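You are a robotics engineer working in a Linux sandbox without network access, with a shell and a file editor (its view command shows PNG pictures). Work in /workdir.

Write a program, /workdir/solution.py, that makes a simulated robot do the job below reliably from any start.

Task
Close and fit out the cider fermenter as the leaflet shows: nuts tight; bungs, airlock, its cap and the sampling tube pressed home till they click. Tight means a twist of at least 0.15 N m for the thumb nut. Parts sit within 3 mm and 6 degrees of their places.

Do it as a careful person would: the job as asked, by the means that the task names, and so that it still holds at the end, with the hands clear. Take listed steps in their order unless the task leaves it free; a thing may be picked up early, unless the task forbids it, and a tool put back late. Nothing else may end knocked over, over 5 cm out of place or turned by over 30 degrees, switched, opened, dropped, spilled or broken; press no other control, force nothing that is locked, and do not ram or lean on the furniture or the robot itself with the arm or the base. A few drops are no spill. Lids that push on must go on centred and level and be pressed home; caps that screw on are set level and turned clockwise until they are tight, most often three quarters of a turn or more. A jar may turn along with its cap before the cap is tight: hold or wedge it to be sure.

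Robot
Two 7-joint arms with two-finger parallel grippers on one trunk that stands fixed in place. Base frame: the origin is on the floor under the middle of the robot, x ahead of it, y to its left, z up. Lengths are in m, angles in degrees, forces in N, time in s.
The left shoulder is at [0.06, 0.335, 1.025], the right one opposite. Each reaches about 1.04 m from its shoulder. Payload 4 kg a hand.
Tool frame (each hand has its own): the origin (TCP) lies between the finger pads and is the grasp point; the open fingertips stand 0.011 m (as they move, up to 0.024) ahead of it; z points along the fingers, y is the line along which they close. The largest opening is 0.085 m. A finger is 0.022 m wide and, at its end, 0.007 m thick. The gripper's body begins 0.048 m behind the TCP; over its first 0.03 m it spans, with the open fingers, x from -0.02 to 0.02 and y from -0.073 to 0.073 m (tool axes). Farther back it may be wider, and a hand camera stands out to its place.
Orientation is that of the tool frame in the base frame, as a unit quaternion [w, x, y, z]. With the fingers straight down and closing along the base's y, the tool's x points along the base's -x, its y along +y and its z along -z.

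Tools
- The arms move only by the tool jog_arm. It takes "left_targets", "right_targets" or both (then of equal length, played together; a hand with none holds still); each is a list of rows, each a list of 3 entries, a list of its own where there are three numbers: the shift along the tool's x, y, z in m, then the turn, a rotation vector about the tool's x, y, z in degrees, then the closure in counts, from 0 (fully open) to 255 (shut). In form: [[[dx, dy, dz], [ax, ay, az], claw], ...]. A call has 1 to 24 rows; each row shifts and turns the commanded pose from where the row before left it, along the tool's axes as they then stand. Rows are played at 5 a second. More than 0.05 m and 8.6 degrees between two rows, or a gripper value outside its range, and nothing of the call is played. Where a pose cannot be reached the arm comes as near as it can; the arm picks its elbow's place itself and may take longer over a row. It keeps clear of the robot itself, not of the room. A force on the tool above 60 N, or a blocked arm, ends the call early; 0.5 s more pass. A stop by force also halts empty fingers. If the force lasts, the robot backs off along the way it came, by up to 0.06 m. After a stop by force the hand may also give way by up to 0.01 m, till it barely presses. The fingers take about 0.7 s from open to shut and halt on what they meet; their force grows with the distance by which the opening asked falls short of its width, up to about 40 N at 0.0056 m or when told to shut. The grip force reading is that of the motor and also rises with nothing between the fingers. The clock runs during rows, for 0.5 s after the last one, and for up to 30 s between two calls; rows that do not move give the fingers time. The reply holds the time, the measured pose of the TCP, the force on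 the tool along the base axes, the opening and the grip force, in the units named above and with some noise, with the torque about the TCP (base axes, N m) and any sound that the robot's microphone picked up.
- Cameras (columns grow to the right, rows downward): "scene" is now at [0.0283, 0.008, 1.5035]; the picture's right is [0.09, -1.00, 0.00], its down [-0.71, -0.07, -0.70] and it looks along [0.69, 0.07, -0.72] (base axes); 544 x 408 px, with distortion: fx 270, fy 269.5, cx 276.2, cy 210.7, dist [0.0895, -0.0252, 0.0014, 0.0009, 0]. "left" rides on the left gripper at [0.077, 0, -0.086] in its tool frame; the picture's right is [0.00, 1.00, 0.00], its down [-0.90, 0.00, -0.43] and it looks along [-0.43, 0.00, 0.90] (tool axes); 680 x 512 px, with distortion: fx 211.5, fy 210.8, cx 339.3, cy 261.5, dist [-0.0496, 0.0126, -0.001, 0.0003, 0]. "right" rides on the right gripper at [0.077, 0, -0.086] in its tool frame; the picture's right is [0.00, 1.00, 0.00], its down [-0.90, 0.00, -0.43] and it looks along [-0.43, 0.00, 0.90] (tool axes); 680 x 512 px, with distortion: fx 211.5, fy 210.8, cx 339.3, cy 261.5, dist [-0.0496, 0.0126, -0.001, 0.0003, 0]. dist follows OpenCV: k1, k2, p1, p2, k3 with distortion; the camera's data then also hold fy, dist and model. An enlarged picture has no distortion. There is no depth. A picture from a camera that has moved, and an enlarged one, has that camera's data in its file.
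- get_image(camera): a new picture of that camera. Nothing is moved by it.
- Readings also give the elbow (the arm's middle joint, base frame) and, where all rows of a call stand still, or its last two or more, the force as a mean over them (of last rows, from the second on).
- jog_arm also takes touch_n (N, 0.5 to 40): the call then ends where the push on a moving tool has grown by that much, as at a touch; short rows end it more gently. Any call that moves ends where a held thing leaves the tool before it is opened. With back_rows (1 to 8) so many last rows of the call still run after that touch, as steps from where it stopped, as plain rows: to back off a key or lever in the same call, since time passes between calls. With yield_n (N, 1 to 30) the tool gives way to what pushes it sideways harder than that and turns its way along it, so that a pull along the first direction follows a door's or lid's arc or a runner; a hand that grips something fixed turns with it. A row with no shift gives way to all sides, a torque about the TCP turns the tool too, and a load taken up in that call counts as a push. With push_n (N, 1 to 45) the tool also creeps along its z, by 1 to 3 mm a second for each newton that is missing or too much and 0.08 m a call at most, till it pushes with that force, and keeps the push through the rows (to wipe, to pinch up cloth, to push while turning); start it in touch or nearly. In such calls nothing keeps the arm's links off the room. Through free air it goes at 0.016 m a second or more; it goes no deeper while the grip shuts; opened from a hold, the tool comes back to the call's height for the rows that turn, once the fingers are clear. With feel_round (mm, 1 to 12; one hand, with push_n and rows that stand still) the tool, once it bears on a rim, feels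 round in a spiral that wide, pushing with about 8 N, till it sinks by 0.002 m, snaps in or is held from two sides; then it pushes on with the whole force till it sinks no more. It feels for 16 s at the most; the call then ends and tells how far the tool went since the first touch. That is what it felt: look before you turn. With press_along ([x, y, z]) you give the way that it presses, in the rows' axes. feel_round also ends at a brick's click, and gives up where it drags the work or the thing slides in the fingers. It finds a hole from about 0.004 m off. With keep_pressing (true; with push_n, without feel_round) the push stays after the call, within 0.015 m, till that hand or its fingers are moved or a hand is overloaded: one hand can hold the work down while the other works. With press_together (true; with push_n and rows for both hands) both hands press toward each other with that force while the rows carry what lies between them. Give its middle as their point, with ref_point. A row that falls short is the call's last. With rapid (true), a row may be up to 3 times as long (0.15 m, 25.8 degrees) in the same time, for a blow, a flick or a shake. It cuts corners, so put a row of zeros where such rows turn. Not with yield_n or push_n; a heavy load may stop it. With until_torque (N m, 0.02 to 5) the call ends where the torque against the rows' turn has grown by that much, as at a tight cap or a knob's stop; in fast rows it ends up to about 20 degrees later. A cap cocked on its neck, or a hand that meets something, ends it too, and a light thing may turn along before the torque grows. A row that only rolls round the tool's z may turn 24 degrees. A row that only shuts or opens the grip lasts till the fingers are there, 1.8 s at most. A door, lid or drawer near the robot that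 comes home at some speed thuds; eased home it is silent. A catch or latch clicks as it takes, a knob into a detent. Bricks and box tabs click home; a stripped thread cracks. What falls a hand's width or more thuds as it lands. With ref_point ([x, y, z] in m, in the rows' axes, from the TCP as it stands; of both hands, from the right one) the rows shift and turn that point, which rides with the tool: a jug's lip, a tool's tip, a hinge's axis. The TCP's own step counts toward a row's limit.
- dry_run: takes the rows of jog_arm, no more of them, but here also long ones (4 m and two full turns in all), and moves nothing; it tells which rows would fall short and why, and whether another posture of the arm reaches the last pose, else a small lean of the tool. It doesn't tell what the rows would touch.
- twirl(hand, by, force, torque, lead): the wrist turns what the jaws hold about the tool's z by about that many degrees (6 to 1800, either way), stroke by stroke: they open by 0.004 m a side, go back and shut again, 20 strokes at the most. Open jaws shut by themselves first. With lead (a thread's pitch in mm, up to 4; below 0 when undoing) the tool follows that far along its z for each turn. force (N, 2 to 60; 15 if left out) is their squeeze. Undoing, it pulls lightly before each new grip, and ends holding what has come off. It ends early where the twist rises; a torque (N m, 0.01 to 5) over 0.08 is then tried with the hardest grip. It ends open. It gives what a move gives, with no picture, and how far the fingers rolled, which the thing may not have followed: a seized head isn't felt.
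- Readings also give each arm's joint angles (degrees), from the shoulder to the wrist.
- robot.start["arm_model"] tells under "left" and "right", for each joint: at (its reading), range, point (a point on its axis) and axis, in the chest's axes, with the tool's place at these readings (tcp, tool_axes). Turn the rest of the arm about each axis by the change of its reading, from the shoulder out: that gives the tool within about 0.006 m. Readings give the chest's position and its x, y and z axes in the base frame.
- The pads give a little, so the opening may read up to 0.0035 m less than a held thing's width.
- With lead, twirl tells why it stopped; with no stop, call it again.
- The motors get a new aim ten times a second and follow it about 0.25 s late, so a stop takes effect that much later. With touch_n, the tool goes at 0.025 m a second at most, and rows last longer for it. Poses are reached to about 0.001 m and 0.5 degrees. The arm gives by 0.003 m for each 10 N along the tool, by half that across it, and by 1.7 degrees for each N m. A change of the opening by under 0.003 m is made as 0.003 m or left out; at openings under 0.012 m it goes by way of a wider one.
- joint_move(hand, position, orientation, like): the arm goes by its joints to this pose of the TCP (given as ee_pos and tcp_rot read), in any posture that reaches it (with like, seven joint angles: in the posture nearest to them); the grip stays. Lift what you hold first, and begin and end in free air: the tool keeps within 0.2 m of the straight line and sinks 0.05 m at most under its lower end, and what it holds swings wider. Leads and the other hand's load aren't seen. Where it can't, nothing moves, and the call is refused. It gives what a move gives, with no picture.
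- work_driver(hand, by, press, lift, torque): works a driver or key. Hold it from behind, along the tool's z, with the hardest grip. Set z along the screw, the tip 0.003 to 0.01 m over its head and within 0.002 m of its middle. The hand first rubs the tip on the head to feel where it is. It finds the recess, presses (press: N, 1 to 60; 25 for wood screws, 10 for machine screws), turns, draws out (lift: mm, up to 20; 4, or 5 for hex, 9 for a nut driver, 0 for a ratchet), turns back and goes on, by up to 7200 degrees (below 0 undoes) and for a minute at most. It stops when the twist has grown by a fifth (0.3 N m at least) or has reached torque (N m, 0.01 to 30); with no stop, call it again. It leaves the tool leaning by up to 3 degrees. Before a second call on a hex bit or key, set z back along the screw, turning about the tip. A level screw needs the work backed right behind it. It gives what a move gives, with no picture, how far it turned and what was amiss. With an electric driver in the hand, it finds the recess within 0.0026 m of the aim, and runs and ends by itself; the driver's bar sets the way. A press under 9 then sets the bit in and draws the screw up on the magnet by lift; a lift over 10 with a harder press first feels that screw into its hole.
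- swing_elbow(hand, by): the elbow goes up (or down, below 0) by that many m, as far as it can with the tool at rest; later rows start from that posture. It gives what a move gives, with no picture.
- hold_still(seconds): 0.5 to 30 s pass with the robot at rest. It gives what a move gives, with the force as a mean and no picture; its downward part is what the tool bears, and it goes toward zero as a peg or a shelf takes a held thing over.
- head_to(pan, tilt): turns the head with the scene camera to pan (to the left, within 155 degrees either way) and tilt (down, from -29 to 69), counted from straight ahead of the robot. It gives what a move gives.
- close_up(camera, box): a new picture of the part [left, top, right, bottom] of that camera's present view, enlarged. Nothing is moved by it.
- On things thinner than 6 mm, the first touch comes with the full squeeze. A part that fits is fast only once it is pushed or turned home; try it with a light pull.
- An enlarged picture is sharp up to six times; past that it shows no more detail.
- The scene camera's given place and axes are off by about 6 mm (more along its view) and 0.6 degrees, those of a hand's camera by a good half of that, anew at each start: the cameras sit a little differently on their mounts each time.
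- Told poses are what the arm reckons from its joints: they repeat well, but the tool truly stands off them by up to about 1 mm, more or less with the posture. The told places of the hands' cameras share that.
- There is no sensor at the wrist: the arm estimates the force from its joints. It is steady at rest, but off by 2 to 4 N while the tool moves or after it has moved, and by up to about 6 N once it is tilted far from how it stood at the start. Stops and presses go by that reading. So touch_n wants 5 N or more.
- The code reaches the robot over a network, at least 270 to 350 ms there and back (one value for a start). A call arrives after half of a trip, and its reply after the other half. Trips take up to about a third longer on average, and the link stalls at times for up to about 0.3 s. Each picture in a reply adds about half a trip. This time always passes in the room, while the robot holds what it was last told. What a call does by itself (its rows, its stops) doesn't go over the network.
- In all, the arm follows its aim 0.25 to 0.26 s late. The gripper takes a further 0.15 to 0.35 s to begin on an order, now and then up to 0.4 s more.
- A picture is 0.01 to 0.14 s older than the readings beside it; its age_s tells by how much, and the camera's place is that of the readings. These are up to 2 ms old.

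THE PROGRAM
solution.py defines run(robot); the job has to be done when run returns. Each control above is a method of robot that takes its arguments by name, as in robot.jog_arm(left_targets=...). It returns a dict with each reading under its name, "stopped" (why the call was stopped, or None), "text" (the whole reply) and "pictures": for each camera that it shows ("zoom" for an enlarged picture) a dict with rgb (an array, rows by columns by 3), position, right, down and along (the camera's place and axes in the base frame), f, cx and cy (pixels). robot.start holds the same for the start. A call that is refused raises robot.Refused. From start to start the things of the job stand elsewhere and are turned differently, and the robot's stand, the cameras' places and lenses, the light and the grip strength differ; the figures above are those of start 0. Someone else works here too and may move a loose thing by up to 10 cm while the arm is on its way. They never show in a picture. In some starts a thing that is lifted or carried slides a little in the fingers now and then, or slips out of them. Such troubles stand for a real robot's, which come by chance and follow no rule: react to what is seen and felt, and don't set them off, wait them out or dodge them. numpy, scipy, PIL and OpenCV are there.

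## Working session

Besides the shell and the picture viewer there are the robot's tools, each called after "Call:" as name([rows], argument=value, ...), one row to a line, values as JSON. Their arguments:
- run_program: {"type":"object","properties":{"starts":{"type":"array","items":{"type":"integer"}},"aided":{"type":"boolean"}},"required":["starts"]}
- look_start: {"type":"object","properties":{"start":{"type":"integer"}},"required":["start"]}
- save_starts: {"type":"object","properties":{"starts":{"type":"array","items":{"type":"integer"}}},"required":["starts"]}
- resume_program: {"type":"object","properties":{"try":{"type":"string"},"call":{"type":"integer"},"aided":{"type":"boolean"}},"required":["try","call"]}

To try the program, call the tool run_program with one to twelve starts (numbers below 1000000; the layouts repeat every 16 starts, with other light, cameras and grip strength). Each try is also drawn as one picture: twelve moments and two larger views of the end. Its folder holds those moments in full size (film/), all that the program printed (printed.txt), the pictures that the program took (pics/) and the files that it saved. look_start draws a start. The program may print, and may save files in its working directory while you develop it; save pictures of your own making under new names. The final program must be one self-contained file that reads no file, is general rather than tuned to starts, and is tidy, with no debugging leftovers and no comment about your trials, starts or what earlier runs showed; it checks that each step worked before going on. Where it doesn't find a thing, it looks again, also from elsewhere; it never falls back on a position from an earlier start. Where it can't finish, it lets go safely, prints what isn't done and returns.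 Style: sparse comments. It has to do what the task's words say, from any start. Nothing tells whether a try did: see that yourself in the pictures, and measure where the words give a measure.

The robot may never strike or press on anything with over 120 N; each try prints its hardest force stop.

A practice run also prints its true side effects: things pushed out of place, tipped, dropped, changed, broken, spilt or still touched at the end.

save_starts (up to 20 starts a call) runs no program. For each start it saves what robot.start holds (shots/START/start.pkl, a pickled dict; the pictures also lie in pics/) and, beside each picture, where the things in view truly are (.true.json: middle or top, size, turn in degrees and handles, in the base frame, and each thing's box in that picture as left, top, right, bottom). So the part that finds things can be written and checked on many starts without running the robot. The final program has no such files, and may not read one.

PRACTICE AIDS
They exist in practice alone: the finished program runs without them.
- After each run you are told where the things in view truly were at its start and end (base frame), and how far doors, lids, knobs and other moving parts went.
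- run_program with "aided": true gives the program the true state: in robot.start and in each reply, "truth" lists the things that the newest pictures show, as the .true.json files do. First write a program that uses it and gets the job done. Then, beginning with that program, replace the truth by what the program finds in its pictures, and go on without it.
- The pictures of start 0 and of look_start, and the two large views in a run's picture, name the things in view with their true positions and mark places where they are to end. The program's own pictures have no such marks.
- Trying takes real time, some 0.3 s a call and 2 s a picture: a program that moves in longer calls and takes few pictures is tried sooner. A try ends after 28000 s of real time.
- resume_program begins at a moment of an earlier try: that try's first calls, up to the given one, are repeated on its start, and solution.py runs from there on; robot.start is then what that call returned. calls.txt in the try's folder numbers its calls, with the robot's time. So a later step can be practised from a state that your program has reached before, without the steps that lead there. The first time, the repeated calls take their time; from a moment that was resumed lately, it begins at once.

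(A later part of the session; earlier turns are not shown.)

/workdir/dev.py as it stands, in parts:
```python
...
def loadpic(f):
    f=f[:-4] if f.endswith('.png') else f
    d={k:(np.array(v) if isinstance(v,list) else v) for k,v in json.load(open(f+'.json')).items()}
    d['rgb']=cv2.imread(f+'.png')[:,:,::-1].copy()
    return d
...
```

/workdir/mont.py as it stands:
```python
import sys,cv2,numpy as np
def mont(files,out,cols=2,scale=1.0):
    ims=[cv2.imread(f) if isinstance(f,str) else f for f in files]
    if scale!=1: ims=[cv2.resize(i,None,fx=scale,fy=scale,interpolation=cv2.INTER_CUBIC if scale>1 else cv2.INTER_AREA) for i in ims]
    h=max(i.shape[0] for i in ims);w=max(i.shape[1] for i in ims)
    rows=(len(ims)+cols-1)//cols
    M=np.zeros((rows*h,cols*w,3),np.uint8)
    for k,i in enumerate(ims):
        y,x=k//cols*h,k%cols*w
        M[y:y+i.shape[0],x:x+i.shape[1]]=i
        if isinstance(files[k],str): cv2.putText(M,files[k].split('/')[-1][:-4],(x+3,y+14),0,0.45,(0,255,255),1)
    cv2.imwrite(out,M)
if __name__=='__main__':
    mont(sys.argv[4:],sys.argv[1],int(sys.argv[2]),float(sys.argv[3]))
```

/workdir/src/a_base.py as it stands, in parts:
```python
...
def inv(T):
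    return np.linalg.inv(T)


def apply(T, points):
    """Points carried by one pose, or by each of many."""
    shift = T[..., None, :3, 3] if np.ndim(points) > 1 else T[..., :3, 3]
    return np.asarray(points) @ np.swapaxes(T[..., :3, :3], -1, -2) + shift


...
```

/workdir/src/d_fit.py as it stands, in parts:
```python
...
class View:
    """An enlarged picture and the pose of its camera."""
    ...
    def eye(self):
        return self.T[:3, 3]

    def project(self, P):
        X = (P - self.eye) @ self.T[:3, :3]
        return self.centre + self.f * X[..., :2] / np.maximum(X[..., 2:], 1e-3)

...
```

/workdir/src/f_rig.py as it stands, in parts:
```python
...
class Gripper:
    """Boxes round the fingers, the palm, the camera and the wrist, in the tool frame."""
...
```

```bash
cd /workdir && cat src/g_paths.py src/x_log.py src/x_geo.py dev.py t_geo.py
```

```text
# ---------------------------------------------------------------- getting about

class Thing:
    def __init__(self, name, shape, T):
        self.name, self.shape, self.T = name, shape, T

    @property
    def points(self):
        return apply(self.T, self.shape.skin)

    @property
    def middle(self):
        return apply(self.T, self.shape.middle)


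class Mover(Rig):
    """Moves the arms so that they keep off the table and what stands on it."""

    MARGIN = 0.025

    def __init__(self, robot):
        super().__init__(robot)
        self.things, self.clutter, self.table = {}, {}, None
        self.held = {hand: None for hand in HANDS}
        self.dice = np.random.default_rng(0)

    def obstacles(self, *without):
        clouds = [t.points for name, t in self.things.items() if name not in without]
        return np.vstack(clouds + list(self.clutter.values()) + [np.zeros((1, 3))])

    def balls(self, hand, joints, gap=None):
        """Centres and radii of balls that cover the arm and its load, in each posture."""
        T, elbow, wrist = self.arms[hand].forward(joints)
        balls = hand_balls(self.gap(hand) if gap is None else gap)
        if self.held[hand]:
            load = self.held[hand].points
            load = load[np.unique(np.round(load / 0.02), axis=0, return_index=True)[1]]
            balls = np.vstack([balls, np.column_stack([load, np.full(len(load), 0.008)])])
        shoulder = self.arms[hand].shoulder
        links = [wrist + s * (elbow - wrist) for s in np.linspace(0.15, 1, 6)] + [elbow + s * (shoulder - elbow) for s in (0.2, 0.4)]
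        centres = np.concatenate([apply(T, balls[:, :3]), np.stack(links, 1)], 1)
        return centres, np.concatenate([balls[:, 3], np.full(len(links), 0.055)])

    def room_for(self, hand, other_at=None):
        """A function that tells how much room the arm has in each of some postures."""
        tree = cKDTree(self.obstacles())
        other = OTHER[hand]
        others, sizes = self.balls(other, (self.joints(other) if other_at is None else other_at)[None])

        def room(joints):
            centres, radii = self.balls(hand, joints)
            free = np.minimum(tree.query(centres, distance_upper_bound=0.12)[0], 0.12)
            free = np.minimum(free, centres[..., 2] - self.table)
            free = np.minimum(free, (norm(centres[:, :, None] - others[0]) - sizes).min(-1) - 0.015)
            trunk = np.maximum(centres[..., 0] - 0.15, np.abs(centres[..., 1]) - 0.2)
            return (np.minimum(free, trunk) - radii).min(1)
        return room

    def way_is_clear(self, hand, postures, room, ends):
        way = np.vstack([np.linspace(a, b, int(np.abs(b - a).max() / 2.5) + 2) for a, b in zip(postures, postures[1:])])
        tcp = self.arms[hand].forward(way)[0][:, :3, 3]
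        if self.held[hand] and tcp[:, 0].min() < min(tcp[0, 0], tcp[-1, 0], 0.58) - 0.03:
            return False
        need = np.minimum(ends[0] + 0.25 * norm(tcp - tcp[0]), ends[1] + 0.25 * norm(tcp - tcp[-1]))
        need = np.minimum(need - 0.003, self.MARGIN)
        return (room(way[::5]) > need[::5]).all() and (room(way) > need).all()

    def ways(self, hand, goal):
        """Clear ways through joint space, the short ones first."""
        arm, start, room = self.arms[hand], self.joints(hand), self.room_for(hand)
        ends = room(np.array([start, goal]))
        if self.way_is_clear(hand, [start, goal], room, ends):
            yield [goal]
        for spread, stops in ((8, 1), (20, 1), (15, 2), (35, 2)):
            shares = np.sort(self.dice.uniform(0.0, 1.0, (150, stops, 1)), 1)
            vias = start + shares * (goal - start) + spread * self.dice.normal([0, -0.8, 0, 0, 0, 0, 0], 1, (150, stops, 7))
            vias = np.clip(vias, arm.limits[:, 0] + 6, arm.limits[:, 1] - 6)
            options = [[start, *via, goal] for via in vias if room(via).min() > self.MARGIN]
            for postures in sorted(options, key=lambda p: np.abs(np.diff(p, axis=0)).max(1).sum() + 0.2 * np.abs(np.diff(p, axis=0)).sum()):
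                if self.way_is_clear(hand, postures, room, ends):
                    yield postures[1:]

    def legs(self, hand, a, b):
        """Splits a straight way in joint space into legs that stay near their chords."""
        tcp = self.arms[hand].forward(np.linspace(a, b, 15))[0][:, :3, 3]
        if norm(tcp - np.linspace(tcp[0], tcp[-1], 15)).max() < 0.14 and tcp[:, 2].min() > min(tcp[0, 2], tcp[-1, 2]) - 0.03:
            return [b]
        return self.legs(hand, a, (a + b) / 2) + self.legs(hand, (a + b) / 2, b)

    def travel(self, hand, T, goal=None):
        arm = self.arms[hand]
        if goal is None:
            goal, cost = (x[0] for x in arm.solve(T, self.joints(hand)))
            if not np.isfinite(cost):
                raise Trouble(f"the {hand} hand cannot reach its goal")
        for _ in range(4):
            start = self.joints(hand)
            way = next(self.ways(hand, goal), None)
            if way is None:
                break
            stops = [q for a, b in zip([start] + way, way) for q in self.legs(hand, a, b)]
            try:
                for q in stops:
                    reply = self.swing(hand, T if q is stops[-1] else arm.forward(q)[0], q)
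                    if reply["stopped"]:
                        raise Trouble(f"the {hand} arm was stopped on its way: {reply['stopped']}")
                return
            except self.robot.Refused:
                continue
        raise Trouble(f"no clear way for the {hand} arm")

    def viewpoints(self, hand, target, sights, distances, other_at=None):
        """Poses, postures and costs, best first, from which the hand's camera looks along one of the sights."""
        poses = []
        for sight in np.atleast_2d(sights):
            base = tool_axes(azimuth(sight), angle(sight, -UP))
            for roll in range(0, 360, 30):
                for aim in (25, 45, 60):
                    R = rot(sight, roll) @ base @ rot([0, 1, 0], aim)
                    poses += [pose(R, target - d * unit(sight) - R @ CAMERA_AT) for d in distances]
        poses = np.array(poses)
        joints, cost = self.arms[hand].solve(poses, self.joints(hand))
        order = np.argsort(cost)[:min(np.isfinite(cost).sum(), 400)]
        if len(order):
            order = order[self.room_for(hand, other_at)(joints[order]) > self.MARGIN]
        return poses[order], joints[order], cost[order]

    def look(self, hand, target, sights, distances):
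        poses, joints, _ = self.viewpoints(hand, target, sights, distances)
        if not len(poses):
            raise Trouble(f"the {hand} hand finds no place to look from")
        self.travel(hand, poses[0], joints[0])

    def park(self, hand):
        T = pose(tool_axes(-15.0 * SIDE[hand], 35.0), [0.5, 0.52 * SIDE[hand], self.table + 0.36])
        if norm(self.tool(hand)[:3, 3] - T[:3, 3]) > 0.02:
            self.travel(hand, T)


def sight(towards, slant):
    """The direction that looks down, slanted towards an azimuth."""
    return heading(np.asarray(towards, float)) * np.sin(np.radians(slant))[..., None] - UP * np.cos(np.radians(slant))[..., None]

import json, os, time
np.set_printoptions(precision=4, suppress=True, linewidth=200)
_call=Rig.call
def _logged(self,name,**kw):
    n=self.__dict__['ncall']=self.__dict__.get('ncall',0)+1
    try: r=_call(self,name,**kw)
    except self.robot.Refused as e:
        self.ncall-=1
        open('log.txt','a').write(f'REFUSED {name} {e}\n'); raise
    with open('log.txt','a') as f:
        h=kw.get('hand') or ('left' if 'left_targets' in kw else 'right' if 'right_targets' in kw else None)
        o={k:(np.round(v,3).tolist() if not isinstance(v,(str,bool)) else v) for k,v in kw.items() if not k.endswith('_targets') and k not in('hand','orientation')}
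        s=f'#{n} {name} {h or ""} {o}'
        if h and 'time' in r:
            s+=f" rows={len(kw.get(h+'_targets',[]))} t={r['time']} p={r[h+'_ee_pos']} q={np.round(r[h+'_joint angles']).astype(int).tolist()} F={r[h+'_wrist_force']} M={r[h+'_wrist_torque']} gap={r[h+'_finger_gap']} gf={r[h+'_grip_force']}"
            s+=' | '+' ; '.join(l for l in r['text'].split('\n') if not l.startswith(('left_','right_','time','chest','head pan','left joints','right joints','truth')))
        f.write(s+'\n')
    if 'truth' in r: self.truth=r['truth']
    return r
Rig.call=_logged
def save_view(name,v):
    cv2.imwrite(name+'.png',v.rgb[:,:,::-1])
    json.dump(dict(position=v.eye.tolist(),right=v.T[:3,0].tolist(),down=v.T[:3,1].tolist(),along=v.T[:3,2].tolist(),f=v.f,cx=v.centre[0],cy=v.centre[1],camera=v.camera,
       hands=[[float(2*(s.centres[0,1]-s.halves[0,1])),T.tolist()] for s,T in v.screens if isinstance(s,Gripper)]),open(name+'.json','w'))
def run(robot):
    g=Mover(robot); g.table=0.74
    tr=robot.start['truth']
    def put(tr):
        for i,t in enumerate(tr):
            c=np.array(t['centre']); s=np.array(t['size']); n=t['name']
            if 'board' in n or 'towel' in n: continue
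            r=max(s)/2 if t['tilt'] else max(s[:2])/2; z=t['foot_top_z'][1]
            g.clutter[n+str(c.round(2))]=rod(r*1000,740,z*1000).skin(0.008)+[c[0],c[1],0]
            if 'tube' in n: g.clutter['post']=rod(15,740,830).skin(0.008)+[c[0]+0.07,c[1],0]
    put(tr)
    x,z=np.meshgrid(np.arange(0.1,0.7,0.01),np.arange(0.74,1.08,0.01)); g.clutter['leaf']=np.column_stack([np.full(x.size,0.92),x.ravel(),z.ravel()])
    for h in HANDS: g.park(h)
    tr=g.call('get_image',camera='scene')['truth']; put(tr); json.dump(tr,open('truth.json','w'))
    def shoot(name,h,P,half):
        v=g.picture(h,P,half)
        if v: save_view(name,v)
    t=[t for t in tr if t['name']=='cider fermenter'][0]; R=rot(UP,t['yaw']); J=np.array(t['centre'])-R[:,1]*0.012; J[2]=0.89
    for h in HANDS:
        for k,(az,ti) in enumerate([(0,5),(-60*SIDE[h],40),(10*SIDE[h],40)]):
            g.look(h,J,sight(az,ti),[0.25,0.28]); shoot(f'jar{h}{k}',h,J,0.09)
        for i,t in enumerate(tr):
            n=t['name'].replace(' ','_'); c=np.array(t['centre'])
            if n in('cider_fermenter','fermenter_lid','red_bung') or 'board' in n or 'towel' in n or (c[1]>0.1)!=(h=='left'): continue
            for k,(az,ti) in enumerate([([0,60,-60],8),([-30,0,30,60,-60,90,-90],55)]):
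                try: g.look(h,c,sight(az,np.full(len(az),ti)),[0.18,0.21,0.24])
                except Trouble as e:
                    print(n,k,e); continue
                shoot(f'{n}{i}_{k}',h,c,max(t['size'])*0.55+0.004)
                if n=='blue_bung':
                    shoot(f'red_bung_{k}',h,np.array([t for t in tr if t['name']=='red bung'][0]['centre']),0.025); shoot(f'lidboard_{k}',h,c+[0.06,-0.05,0],0.16)
                if n=='sampling_tube':
                    shoot(f'tubetop_{k}',h,c+[0,0,0.035],0.03); shoot(f'airboard_{k}',h,c+[0,-0.08,-0.05],0.16)
        g.park(h)
    # gripper pictures
    T=pose(tool_axes(0,40),[0.6,0.1,1.08]); g.travel('left',T)
    P=apply(T,[0.01,0,-0.07])
    for k,s in enumerate([T[:3,1]*-1 if T[1,1]<0 else T[:3,1],-T[:3,0]+[0,0.5,0]]):
        g.look('right',P,s,[0.28,0.32,0.36])
        for gap in (0.085,0.03,0):
            g.open_to('left',gap); shoot(f'grip{k}_{int(gap*1000)}','right',P,0.11)
        g.open_to('left',0.085)
import json,glob,pickle,sys,time
import numpy as np,cv2
from mont import mont
def loadpic(f):
    f=f[:-4] if f.endswith('.png') else f
    d={k:(np.array(v) if isinstance(v,list) else v) for k,v in json.load(open(f+'.json')).items()}
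    d['rgb']=cv2.imread(f+'.png')[:,:,::-1].copy()
    return d
def backp(d,uv,z):
    uv=np.atleast_2d(uv).astype(float)
    r=(uv[:,:1]-d['cx'])/d['f']*d['right']+(uv[:,1:]-d['cy'])/d['f']*d['down']+d['along']
    return d['position']+r*((z-d['position'][2])/r[:,2:])
def draw(view,items,scale=1.0,count=400):
    im=cv2.resize(view.rgb[:,:,::-1],None,fx=scale,fy=scale,interpolation=cv2.INTER_CUBIC)
    for it in items:
        shape,T=it[:2]
        P,uv,n,l=outline(view,shape,T,count)
        for u,v in (uv+0.5)*scale-0.5: cv2.circle(im,(int(u*16),int(v*16)),10,it[2] if len(it)>2 else (255,0,255),-1,cv2.LINE_AA,4)
    return im
def shapefit(build,par,sets,free,iters=4,reach=(1.0,0.7,0.5,0.4)):
    """sets: list of [T,views]; refines free entries of par"""
    for it in range(iters):
        sh=build(par); H=np.eye(len(free))/1.0**2; g=np.zeros(len(free))
        vs=[build({**par,k:par[k]+0.02}) for k in free]
        for S in sets:
            T,views=S[:2]
            f=Fit(sh,T,views,S[2] if len(S)>2 else doubt(0.01,5),reaches=(reach[it],)*2,count=300); S[0]=T=f.T
            Hs=np.zeros((len(free)+6+3*len(views),)*2); gs=np.zeros(len(Hs)); n=len(free)
            Hs[n:n+6,n:n+6]=S[2] if len(S)>2 else doubt(0.01,5)
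            for k,(v,Tv) in enumerate(zip(views,f.poses)):
                T0=v.T; v.T=Tv
                eye=apply(inv(T),v.eye); sp=max(sh.radius*6/300,2.5*v.pixel(T[:3,3]))
                raw=lambda s:np.vstack([p.edges(eye,sp)[0] for p in s.pieces])
                p0=raw(sh); P,J,off,w=f.measure(v,reach[it]/1000,300)
                if len(P):
                    from scipy.spatial import cKDTree
                    sp=max(sh.radius*6/300,2.5*v.pixel(apply(T,sh.middle))); p0=raw(sh)
                    idx=cKDTree(apply(T,p0)).query(P)[1]
                    rows=np.zeros((len(P),len(Hs)))
                    for j,s in enumerate(vs):
                        p1=raw(s)
                        if len(p1)==len(p0): rows[:,j]=np.sum(J*((p1-p0)[idx]@T[:3,:3].T),1)/0.02
                    rows[:,n:n+6]=np.hstack([J,np.cross(P-apply(T,sh.middle),J)]); rows[:,n+6+3*k:n+9+3*k]=-J
                    Hs+=rows.T@(rows*w[:,None]); gs+=rows.T@(off*w)
                Hs[n+6+3*k:n+9+3*k,n+6+3*k:n+9+3*k]+=np.eye(3)/Fit.SLACK[v.camera]**2
                v.T=T0
            K=Hs[:n,n:]@np.linalg.inv(Hs[n:,n:]); H+=Hs[:n,:n]-K@Hs[n:,:n]; g+=gs[:n]-K@gs[n:]
            if it==iters-1: print('  shares',np.round(f.shares,2))
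        d=np.linalg.solve(H,g)
        for k,x in zip(free,d): par[k]+=x
    sd=np.sqrt(np.diag(np.linalg.inv(H)))
    print(' '.join(f'{k}={par[k]:.2f}({s:.2f})' for k,s in zip(free,sd)))
    return par
for f in ('src/a_base.py','src/b_shapes.py','src/d_fit.py','dev.py'): exec(open(f).read())
np.set_printoptions(precision=4,suppress=True)
def lid(p):
    ps=[Slab(eared_disc(p['R'],p['ear'],p['sx'],p['py']),0,p['t'])]
    ports=[((0,p['ry']),p['ro'],p['ri']),((-p['bx'],p['by']),p['bo'],p['bi']),((p['yx'],p['yy']),p['yo'],p['yi'])]
    for at,o,i in ports:
        ps.append(Round([(i,p['t']),(o,p['t']),(o,p['h']-p['c']),(o-p['c'],p['h']),(i+p['ci'],p['h']),(i,p['h']-p['ci'])],at=at,lines=[(o,p['band'])],quiet=(0,)))
    for at,r in (((p['sx'],0),p['sr']),((-p['sx'],0),p['sr']),((0,p['py']),p['pr'])):
        ps.append(Round([(r,0),(r+2,0),(r+2,p['t']),(r,p['t'])],at=at,quiet=(0,1,2)))
    return Shape(*ps)
L=dict(R=66,ear=14,sx=83,py=80.5,t=8,h=19,c=0.8,ci=1,band=13,ry=30,bx=27,by=-15,yx=27,yy=-15,ro=16.4,ri=10.8,bo=15,bi=9,yo=13,yi=7.7,sr=4.5,pr=4.8)
def jar(p):
    z=p['z']
    ps=[Slab(eared_disc(p['R'],p['ear'],83,p['py']),p['z0'],z),
        Round([(p['m'],p['z0']),(p['lo'],p['z0']),(p['lo'],z),(p['lo'],p['lz']),(p['li'],p['lz']),(p['li'],z),(p['m'],z)],quiet=(0,1),lines=[(p['lo'],z)]),
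        Round([(0,z),(p['pr'],z),(p['pr'],p['pz1']),(p['pr2'],p['pz']),(0,p['pz'])],at=(0,p['py']))]
    for s in (-1,1):
        ps+=[rod(p['br'],z,p['bz'],at=(s*p['sx'],0)),Round([(0,p['bz']),(p['sr'],p['bz']),(p['sr'],p['sz1']),(p['sr2'],p['sz']),(0,p['sz'])],at=(s*p['sx'],0))]
    return Shape(*ps)
J=dict(z=145,z0=133,R=69,ear=14,py=81,m=46.5,lo=64,li=61,lz=148,pr=4,pz1=171,pr2=2.5,pz=175,br=10,bz=154,sx=83,sr=3.3,sz1=170,sr2=2.3,sz=172)
if __name__=='__main__':
  sl=[];sj=[]
  for s in (15,10):
    d=f'runs/005_start{s}/'; tr={t['name']:t for t in json.load(open(d+'truth.json'))}
    t=tr['fermenter lid']; R=rot(UP,t['yaw']); T=pose(R,np.array(t['centre'])-R[:,1]*0.0145-[0,0,0.009])
    mounts={'left':np.eye(4)}
    V=lambda names:[View('left',loadpic(d+n),mounts['left']) for n in names]
    names=['lid0_0','lid1_0','lid2_0','lid0_1','lid1_1','lid2_1'][:6 if s==15 else 4]
    if s==10: names=['lid0_0','lid1_0','lid0_1','lid1_1']
    f=Fit(lid(L),T,V(names),doubt(0.001,0.2,1),reaches=(6,5,4,3,2,1.5,1,1),mounts=mounts)
    print(f.T[:3,3],np.round(f.shares,2),mounts['left'][:3,3],np.degrees(rotvec(mounts['left'][:3,:3])))
    sl.append([f.T,V(names)])
    t=tr['cider fermenter']; R=rot(UP,t['yaw']); T=pose(R,np.array(t['centre'])-R[:,1]*0.013-[0,0,0.088])
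    names=[f'jarL{a}_{b}' for a in range(3) for b in (0,2,3,4)]
    f=Fit(jar(J),T,V(names),doubt([0.002,0.002,0.0003],0.2,1),reaches=(5,4,3,2,1.5,1,1))
    print(f.T[:3,3],np.round(f.shares,2))
    sj.append([f.T,V(names),doubt([0.002,0.002,0.00003],0.1,1)])
  for k in range(2):
    L=shapefit(lid,L,sl,[k for k in L if k not in ('sx',)])
    J=shapefit(jar,J,sj,list(J),reach=(2,1.5,0.7,0.5))
  ims=[]
  for S,b in ((sl[0],lid(L)),(sj[0],jar(J))):
    f=Fit(b,S[0],S[1],doubt(0.002,1)).keep(); print(f.T[:3,3])
    ims+=[draw(S[1][k],[(b,f.T)],1.0) for k in ((1,4,5) if S is sl[0] else (4,9,10))]
  mont(ims,'/tmp/a.png',3,0.95)
```

Call:
run_program(starts=[10,14], aided=true)

```text
start 10: the program ran to its end; ended at 165 s after 89 calls; force stops 0; side effects: none; picture: runs/006_start10/film.png
truly, at the start (base frame, m): cider fermenter middle [0.66, 0.02, 0.828], turned -90.0 degrees; seal ring middle [0.824, -0.283, 0.754], turned -100.0 degrees; fermenter lid middle [0.776, 0.343, 0.771], turned -89.0 degrees; airlock bell middle [0.554, -0.326, 0.749], turned 107.0 degrees; thermometer middle [0.516, -0.065, 0.798], turned -57.0 degrees; thumb nut middle [0.63, 0.163, 0.749], turned -15.0 degrees; thumb nut middle [0.743, 0.161, 0.749], turned 143.0 degrees; red bung middle [0.634, 0.444, 0.764], turned -89.0 degrees; blue bung middle [0.636, 0.392, 0.764], turned -89.0 degrees; yellow bung middle [0.534, 0.296, 0.753], turned -137.0 degrees; airlock body middle [0.541, 0.031, 0.756], turned -72.0 degrees; airlock cap middle [0.727, -0.438, 0.758], turned 97.0 degrees; sampling tube middle [0.68, -0.196, 0.81], turned -71.0 degrees
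truly, at the end (base frame, m): cider fermenter middle [0.66, 0.02, 0.828], turned -90.0 degrees; seal ring middle [0.824, -0.283, 0.754], turned -100.0 degrees; fermenter lid middle [0.776, 0.343, 0.771], turned -89.0 degrees; airlock bell middle [0.554, -0.326, 0.749], turned 107.0 degrees; thermometer middle [0.516, -0.065, 0.798], turned -57.0 degrees; thumb nut middle [0.63, 0.163, 0.749], turned -15.0 degrees; thumb nut middle [0.743, 0.161, 0.749], turned 143.0 degrees; red bung middle [0.634, 0.444, 0.764], turned -89.0 degrees; blue bung middle [0.636, 0.392, 0.764], turned -89.0 degrees; yellow bung middle [0.534, 0.296, 0.753], turned -137.0 degrees; airlock body middle [0.541, 0.031, 0.756], turned -72.0 degrees; airlock cap middle [0.672, -0.51, 0.752], turned -176.0 degrees; sampling tube middle [0.68, -0.196, 0.81], turned -71.0 degrees; lid board middle [0.732, 0.342, 0.752], turned -89.0 degrees
airlock_body 0 the right hand finds no place to look from

start 14: the program ran to its end; ended at 168 s after 91 calls; force stops 0; side effects: none; picture: runs/006_start14/film.png
truly, at the start (base frame, m): cider fermenter middle [0.69, 0.145, 0.828], turned -91.0 degrees; seal ring middle [0.83, -0.278, 0.754], turned 120.0 degrees; fermenter lid middle [0.751, 0.426, 0.771], turned -94.0 degrees; airlock bell middle [0.511, -0.228, 0.757], turned -25.0 degrees; thermometer middle [0.925, -0.136, 0.751], turned 1.0 degrees; thumb nut middle [0.659, 0.302, 0.759], turned 102.0 degrees; thumb nut middle [0.575, 0.288, 0.752], turned 37.0 degrees; red bung middle [0.619, 0.541, 0.764], turned -94.0 degrees; blue bung middle [0.615, 0.489, 0.764], turned -94.0 degrees; yellow bung middle [0.518, 0.55, 0.753], turned 100.0 degrees; airlock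 body middle [0.675, -0.03, 0.756], turned 37.0 degrees; airlock cap middle [0.595, -0.268, 0.762], turned -118.0 degrees; sampling tube middle [0.72, -0.12, 0.81], turned -99.0 degrees; lid board middle [0.707, 0.429, 0.752], turned -94.0 degrees; airlock board middle [0.706, -0.214, 0.78], turned -99.0 degrees
truly, at the end (base frame, m): cider fermenter middle [0.69, 0.145, 0.828], turned -91.0 degrees; seal ring middle [0.83, -0.278, 0.754], turned 120.0 degrees; fermenter lid middle [0.751, 0.426, 0.771], turned -94.0 degrees; airlock bell middle [0.511, -0.228, 0.757], turned -25.0 degrees; thermometer middle [0.925, -0.136, 0.751], turned 1.0 degrees; thumb nut middle [0.659, 0.302, 0.759], turned 102.0 degrees; thumb nut middle [0.575, 0.288, 0.752], turned 37.0 degrees; red bung middle [0.619, 0.541, 0.764], turned -94.0 degrees; blue bung middle [0.615, 0.489, 0.764], turned -94.0 degrees; yellow bung middle [0.518, 0.55, 0.753], turned 100.0 degrees; airlock body middle [0.675, -0.03, 0.756], turned 37.0 degrees; airlock cap middle [0.595, -0.268, 0.762], turned -118.0 degrees; sampling tube middle [0.72, -0.12, 0.81], turned -99.0 degrees
```

```bash
cd /workdir && ls runs/006_start10 runs/006_start14 | grep -v json | tr '\n' ' '; cd runs/006_start14 && python3 ../../mont.py /tmp/a.png 4 0.6 thumb_nut*_?.png airlock_bell*_?.png airlock_body*_?.png airlock_cap*_?.png thermometer*_?.png
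```

```text
runs/006_start10: airboard_0.png airboard_1.png airlock_bell3_0.png airlock_bell3_1.png airlock_body10_1.png airlock_cap11_0.png airlock_cap11_1.png blue_bung8_0.png blue_bung8_1.png calls.txt film film.png grip0_0.png grip0_30.png grip0_85.png grip1_0.png grip1_30.png grip1_85.png jarleft0.png jarleft1.png jarleft2.png jarright0.png jarright1.png jarright2.png lidboard_0.png lidboard_1.png log.txt pics printed.txt red_bung_0.png red_bung_1.png sampling_tube12_0.png sampling_tube12_1.png seal_ring1_0.png seal_ring1_1.png solution.py thermometer4_0.png thermometer4_1.png thumb_nut5_0.png thumb_nut5_1.png thumb_nut6_0.png thumb_nut6_1.png tubetop_0.png tubetop_1.png yellow_bung9_0.png yellow_bung9_1.png  runs/006_start14: airboard_0.png airboard_1.png airlock_bell3_0.png airlock_bell3_1.png airlock_body10_0.png airlock_body10_1.png airlock_cap11_0.png airlock_cap11_1.png blue_bung8_0.png blue_bung8_1.png calls.txt film film.png grip0_0.png grip0_30.png grip0_85.png grip1_0.png grip1_30.png grip1_85.png jarleft0.png jarleft1.png jarleft2.png jarright0.png jarright1.png jarright2.png lidboard_0.png lidboard_1.png log.txt pics printed.txt red_bung_0.png red_bung_1.png sampling_tube12_0.png sampling_tube12_1.png seal_ring1_0.png seal_ring1_1.png solution.py thermometer4_0.png thermometer4_1.png thumb_nut5_0.png thumb_nut5_1.png thumb_nut6_0.png thumb_nut6_1.png tubetop_0.png tubetop_1.png yellow_bung9_0.png yellow_bung9_1.png 
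```

View /tmp/a.png

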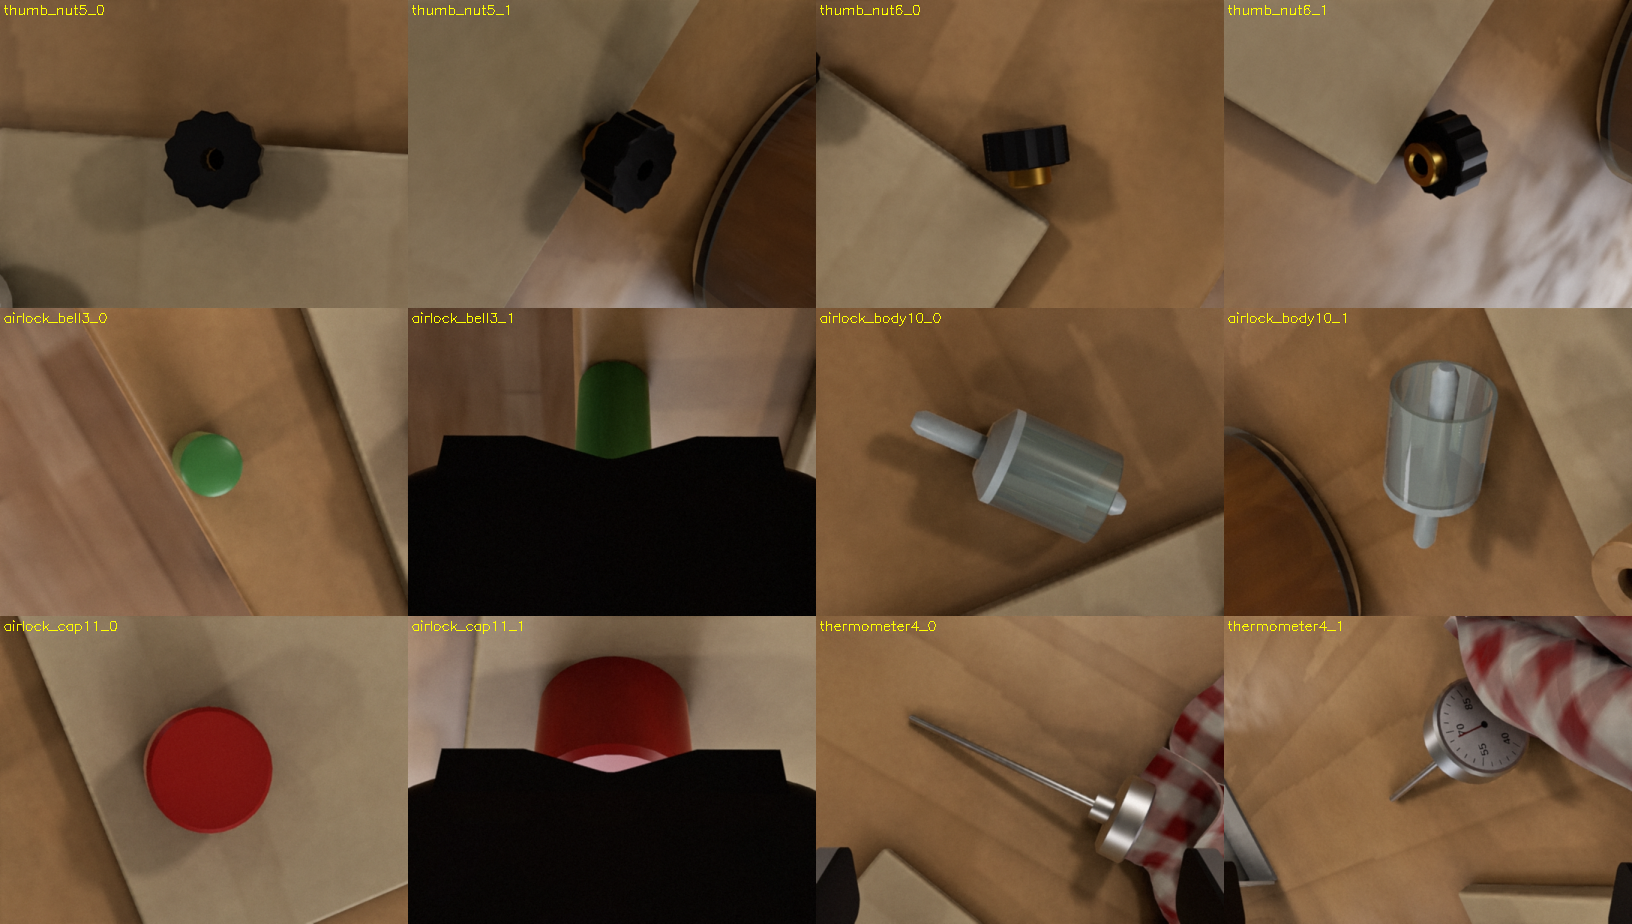

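```bash
cd /workdir/runs/006_start10 && python3 ../../mont.py /tmp/a.png 4 0.6 red_bung_?.png yellow*_?.png blue*_?.png tubetop_?.png sampling*_?.png airboard_?.png lidboard_?.png seal*_?.png; python3 ../../mont.py /tmp/b.png 3 0.7 grip*.png
```

```text
(no output)
```

View /tmp/a.png

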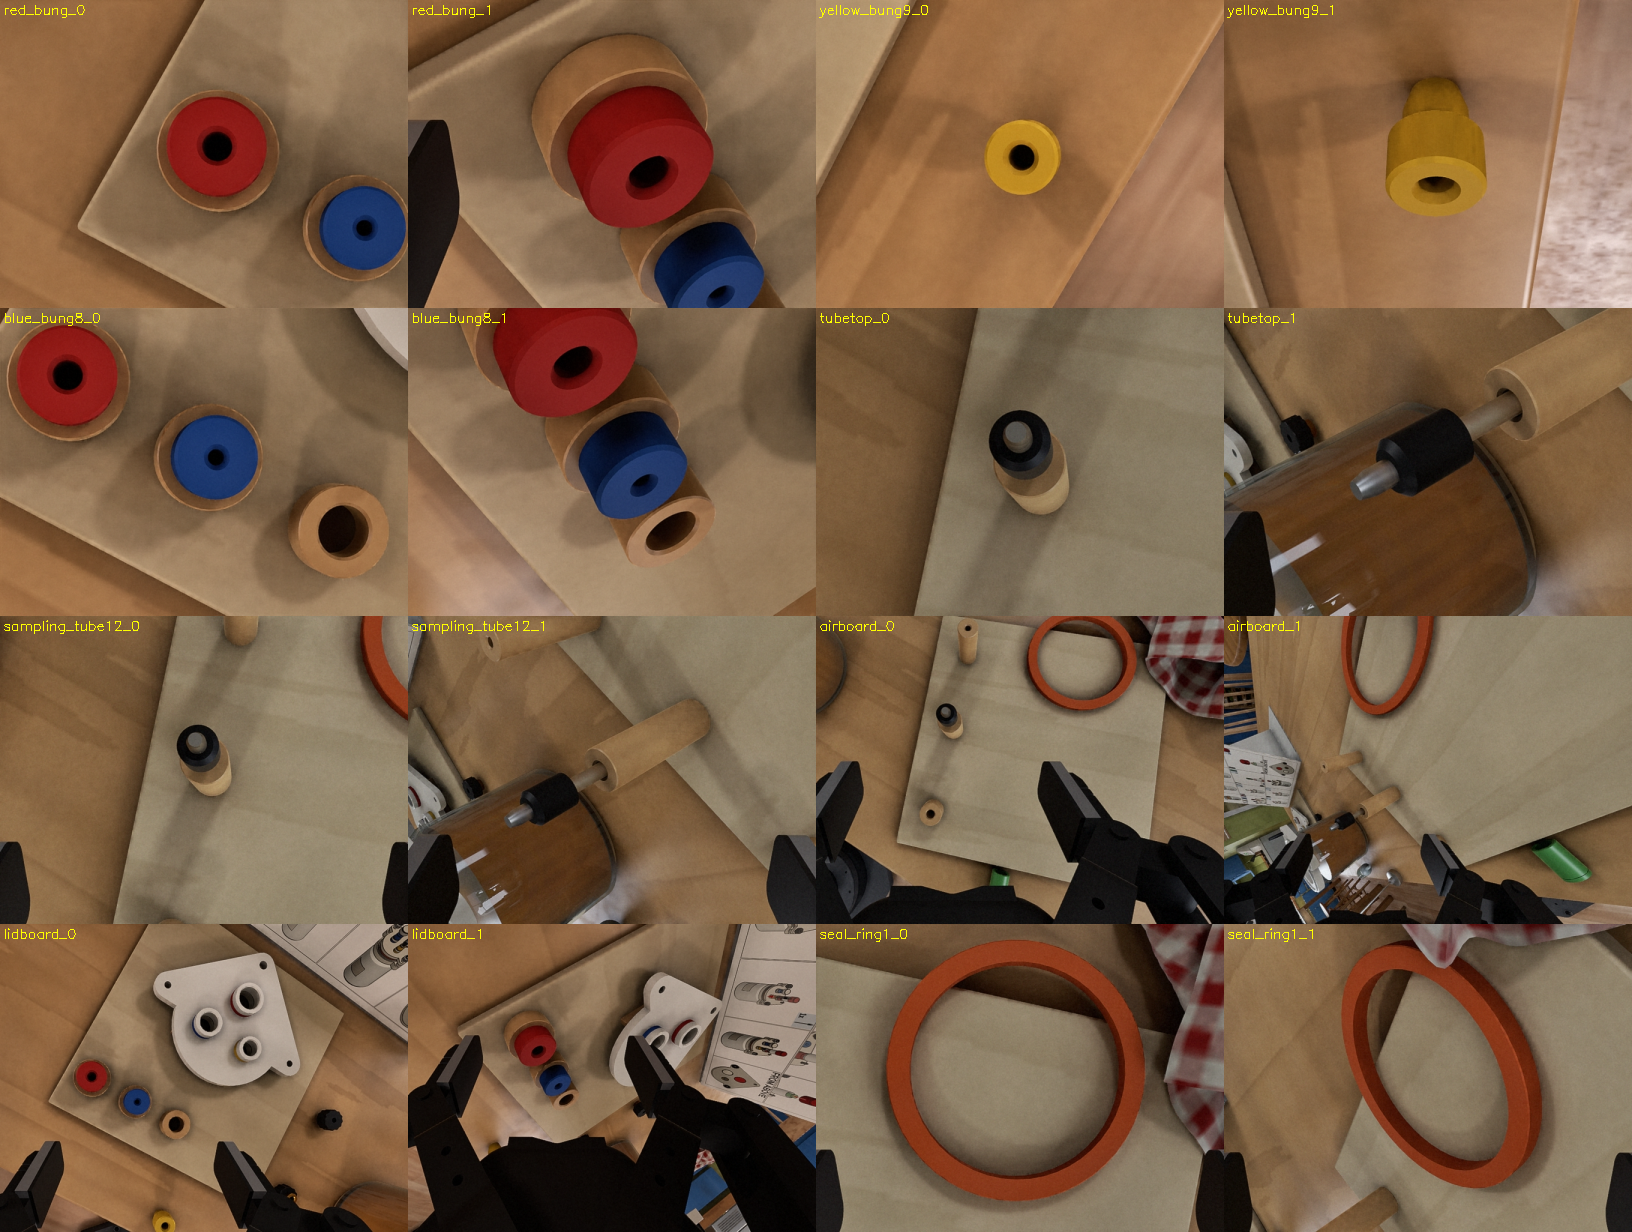

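View /tmp/b.png

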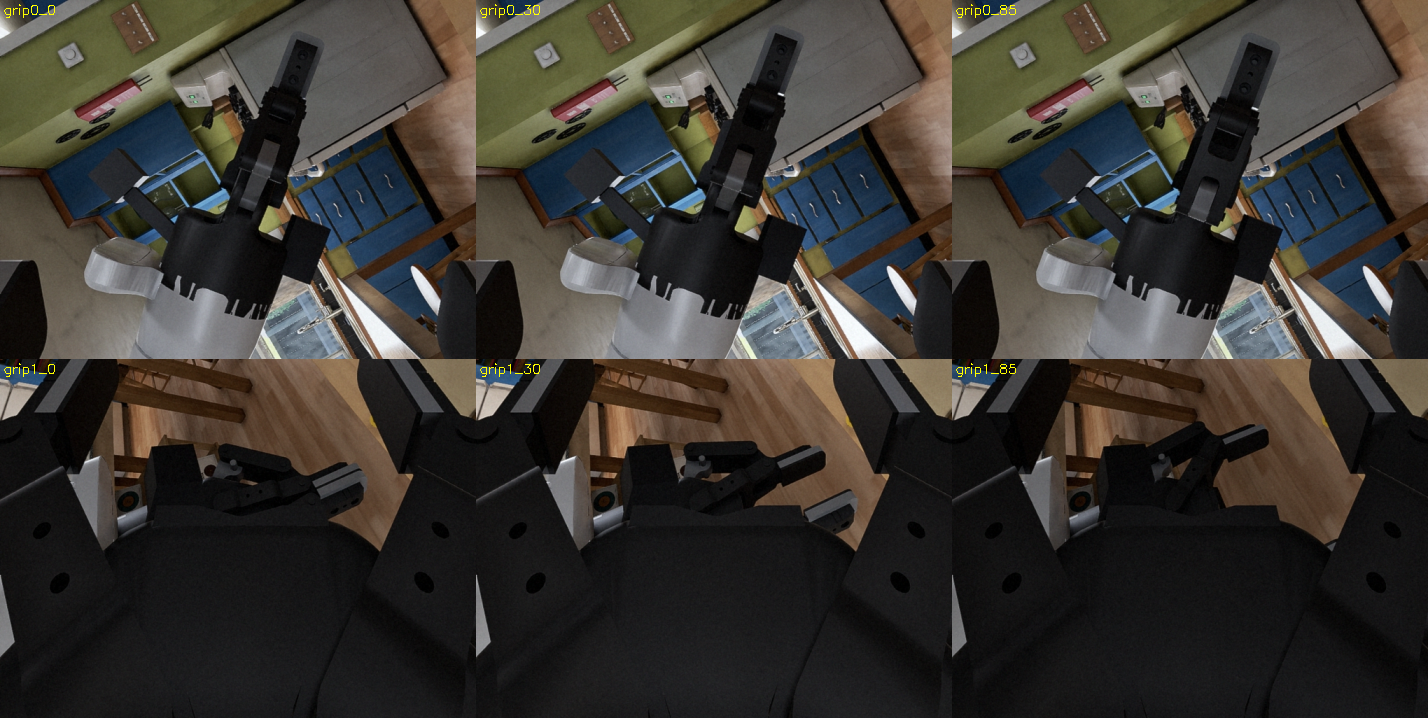

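```bash
cd /workdir && cat > t_grip.py <<'E'
for f in ('src/a_base.py','src/b_shapes.py','src/c_parts.py','src/d_fit.py','src/f_rig.py','dev.py'): exec(open(f).read())
np.set_printoptions(precision=4,suppress=True)
ims=[]
for n in ('runs/006_start10/grip0_30','runs/006_start14/grip1_30'):
    d=loadpic(n); v=View('right',d,np.eye(4)); H=json.load(open(n+'.json'))['hands']; gap,T=H[0][0],np.array(H[0][1])
    print(apply(inv(T),v.eye))
    s=1.3
    im=cv2.resize((255*(v.rgb[:,:,::-1]/255.)**0.6).astype(np.uint8),None,fx=s,fy=s)
    G=Gripper(gap)
    if 'grip0' in n:
      for x in range(-80,121,20):
        for z in range(-200,41,20):
            u=(v.project(apply(T,np.array([x/1000,0,z/1000])))*s).astype(int); cv2.circle(im,tuple(u),2,(0,255,255) if x and z%100 else (0,0,255),-1)
    else:
      for c in G.corners:
        uv=(v.project(apply(T,c))*s).astype(int)
        for i in range(8):
            for b in (1,2,4):
                if not i&b: cv2.line(im,tuple(uv[i]),tuple(uv[i|b]),(0,255,0),1)
    ims.append(im)
mont(ims,'/tmp/a.png',2,1)
E
OMP_NUM_THREADS=1 python3 t_grip.py
```

```text
Traceback (most recent call last):
  File "/workdir/t_grip.py", line 5, in <module>
    d=loadpic(n); v=View('right',d,np.eye(4)); H=json.load(open(n+'.json'))['hands']; gap,T=H[0][0],np.array(H[0][1])
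  File "<string>", line 6, in loadpic
ValueError: setting an array element with a sequence. The requested array has an inhomogeneous shape after 2 dimensions. The detected shape was (2, 2) + inhomogeneous part.
```

View /tmp/a.png

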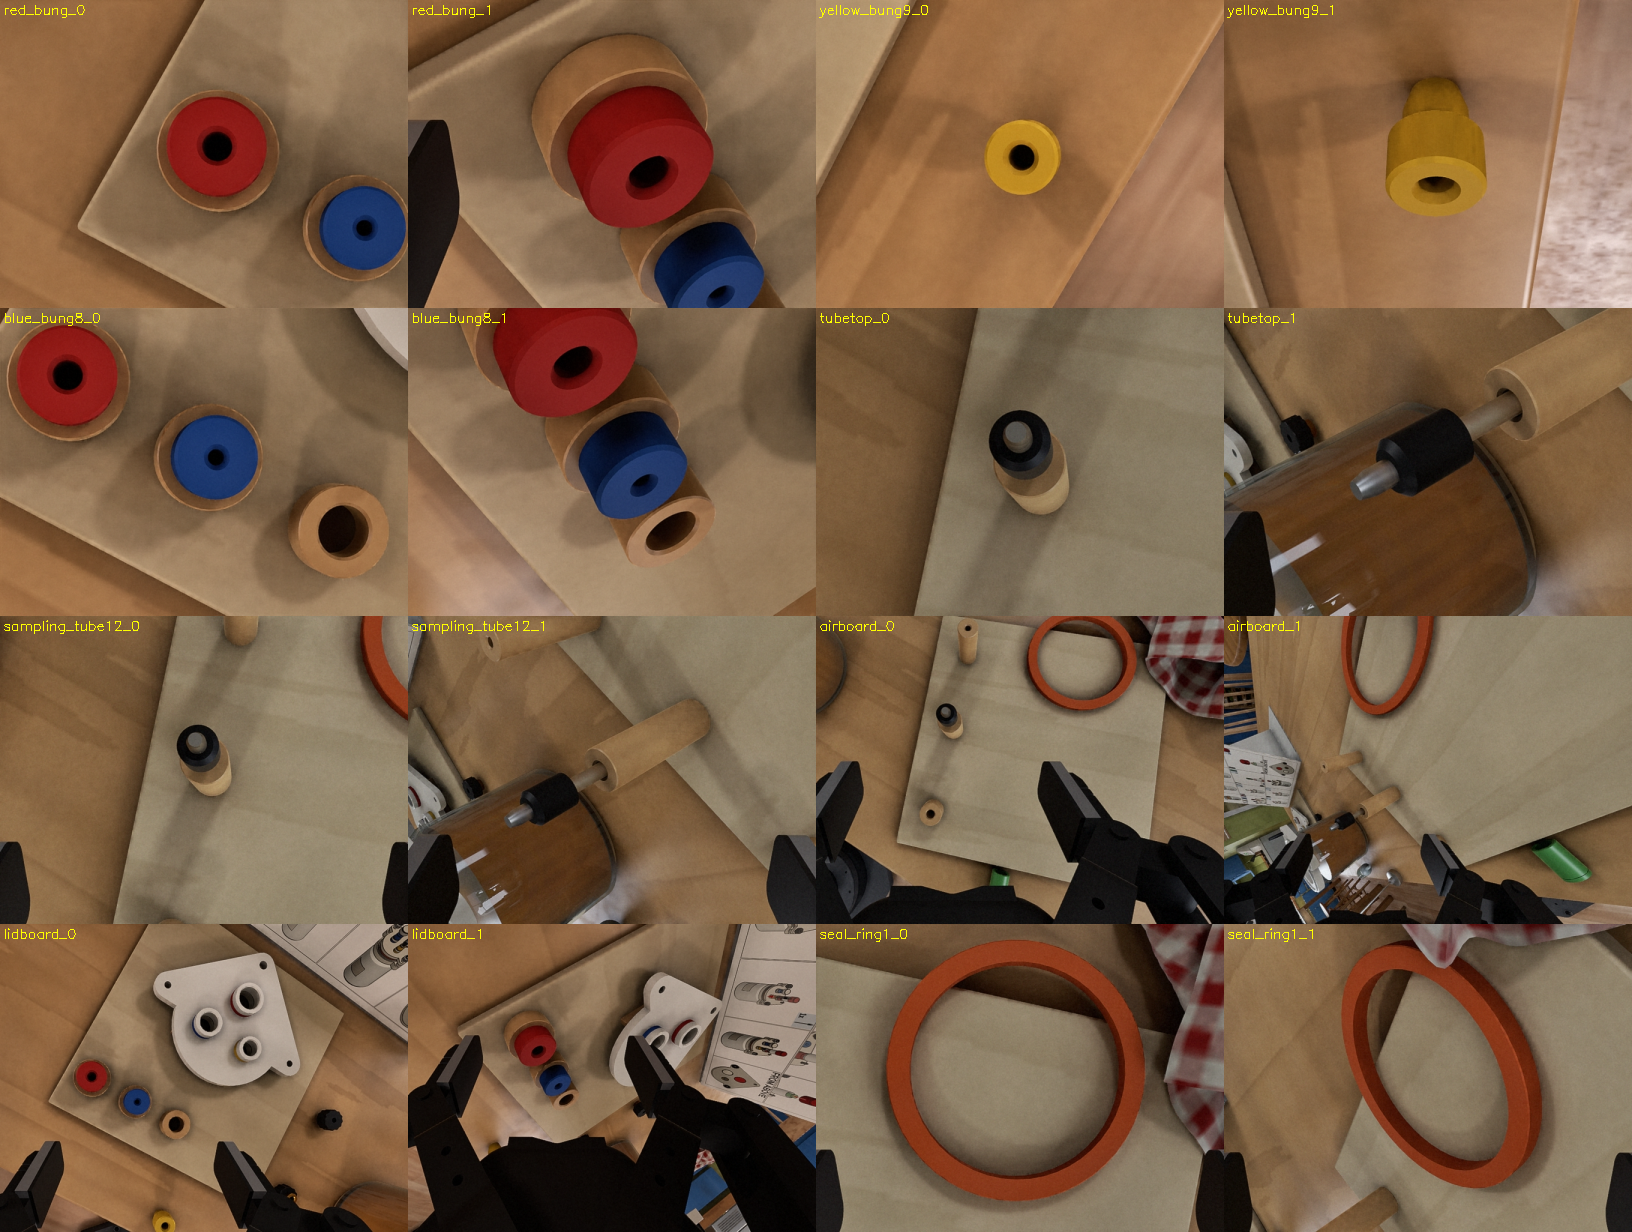

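```bash
cd /workdir && sed -i "s/np.array(v) if isinstance(v,list) else v/np.array(v) if isinstance(v,list) and k!='hands' else v/" dev.py && rm /tmp/a.png; OMP_NUM_THREADS=1 python3 t_grip.py
```

```text
[ 0.0092  0.3602 -0.0709]
[ 0.2594  0.1271 -0.0682]
```

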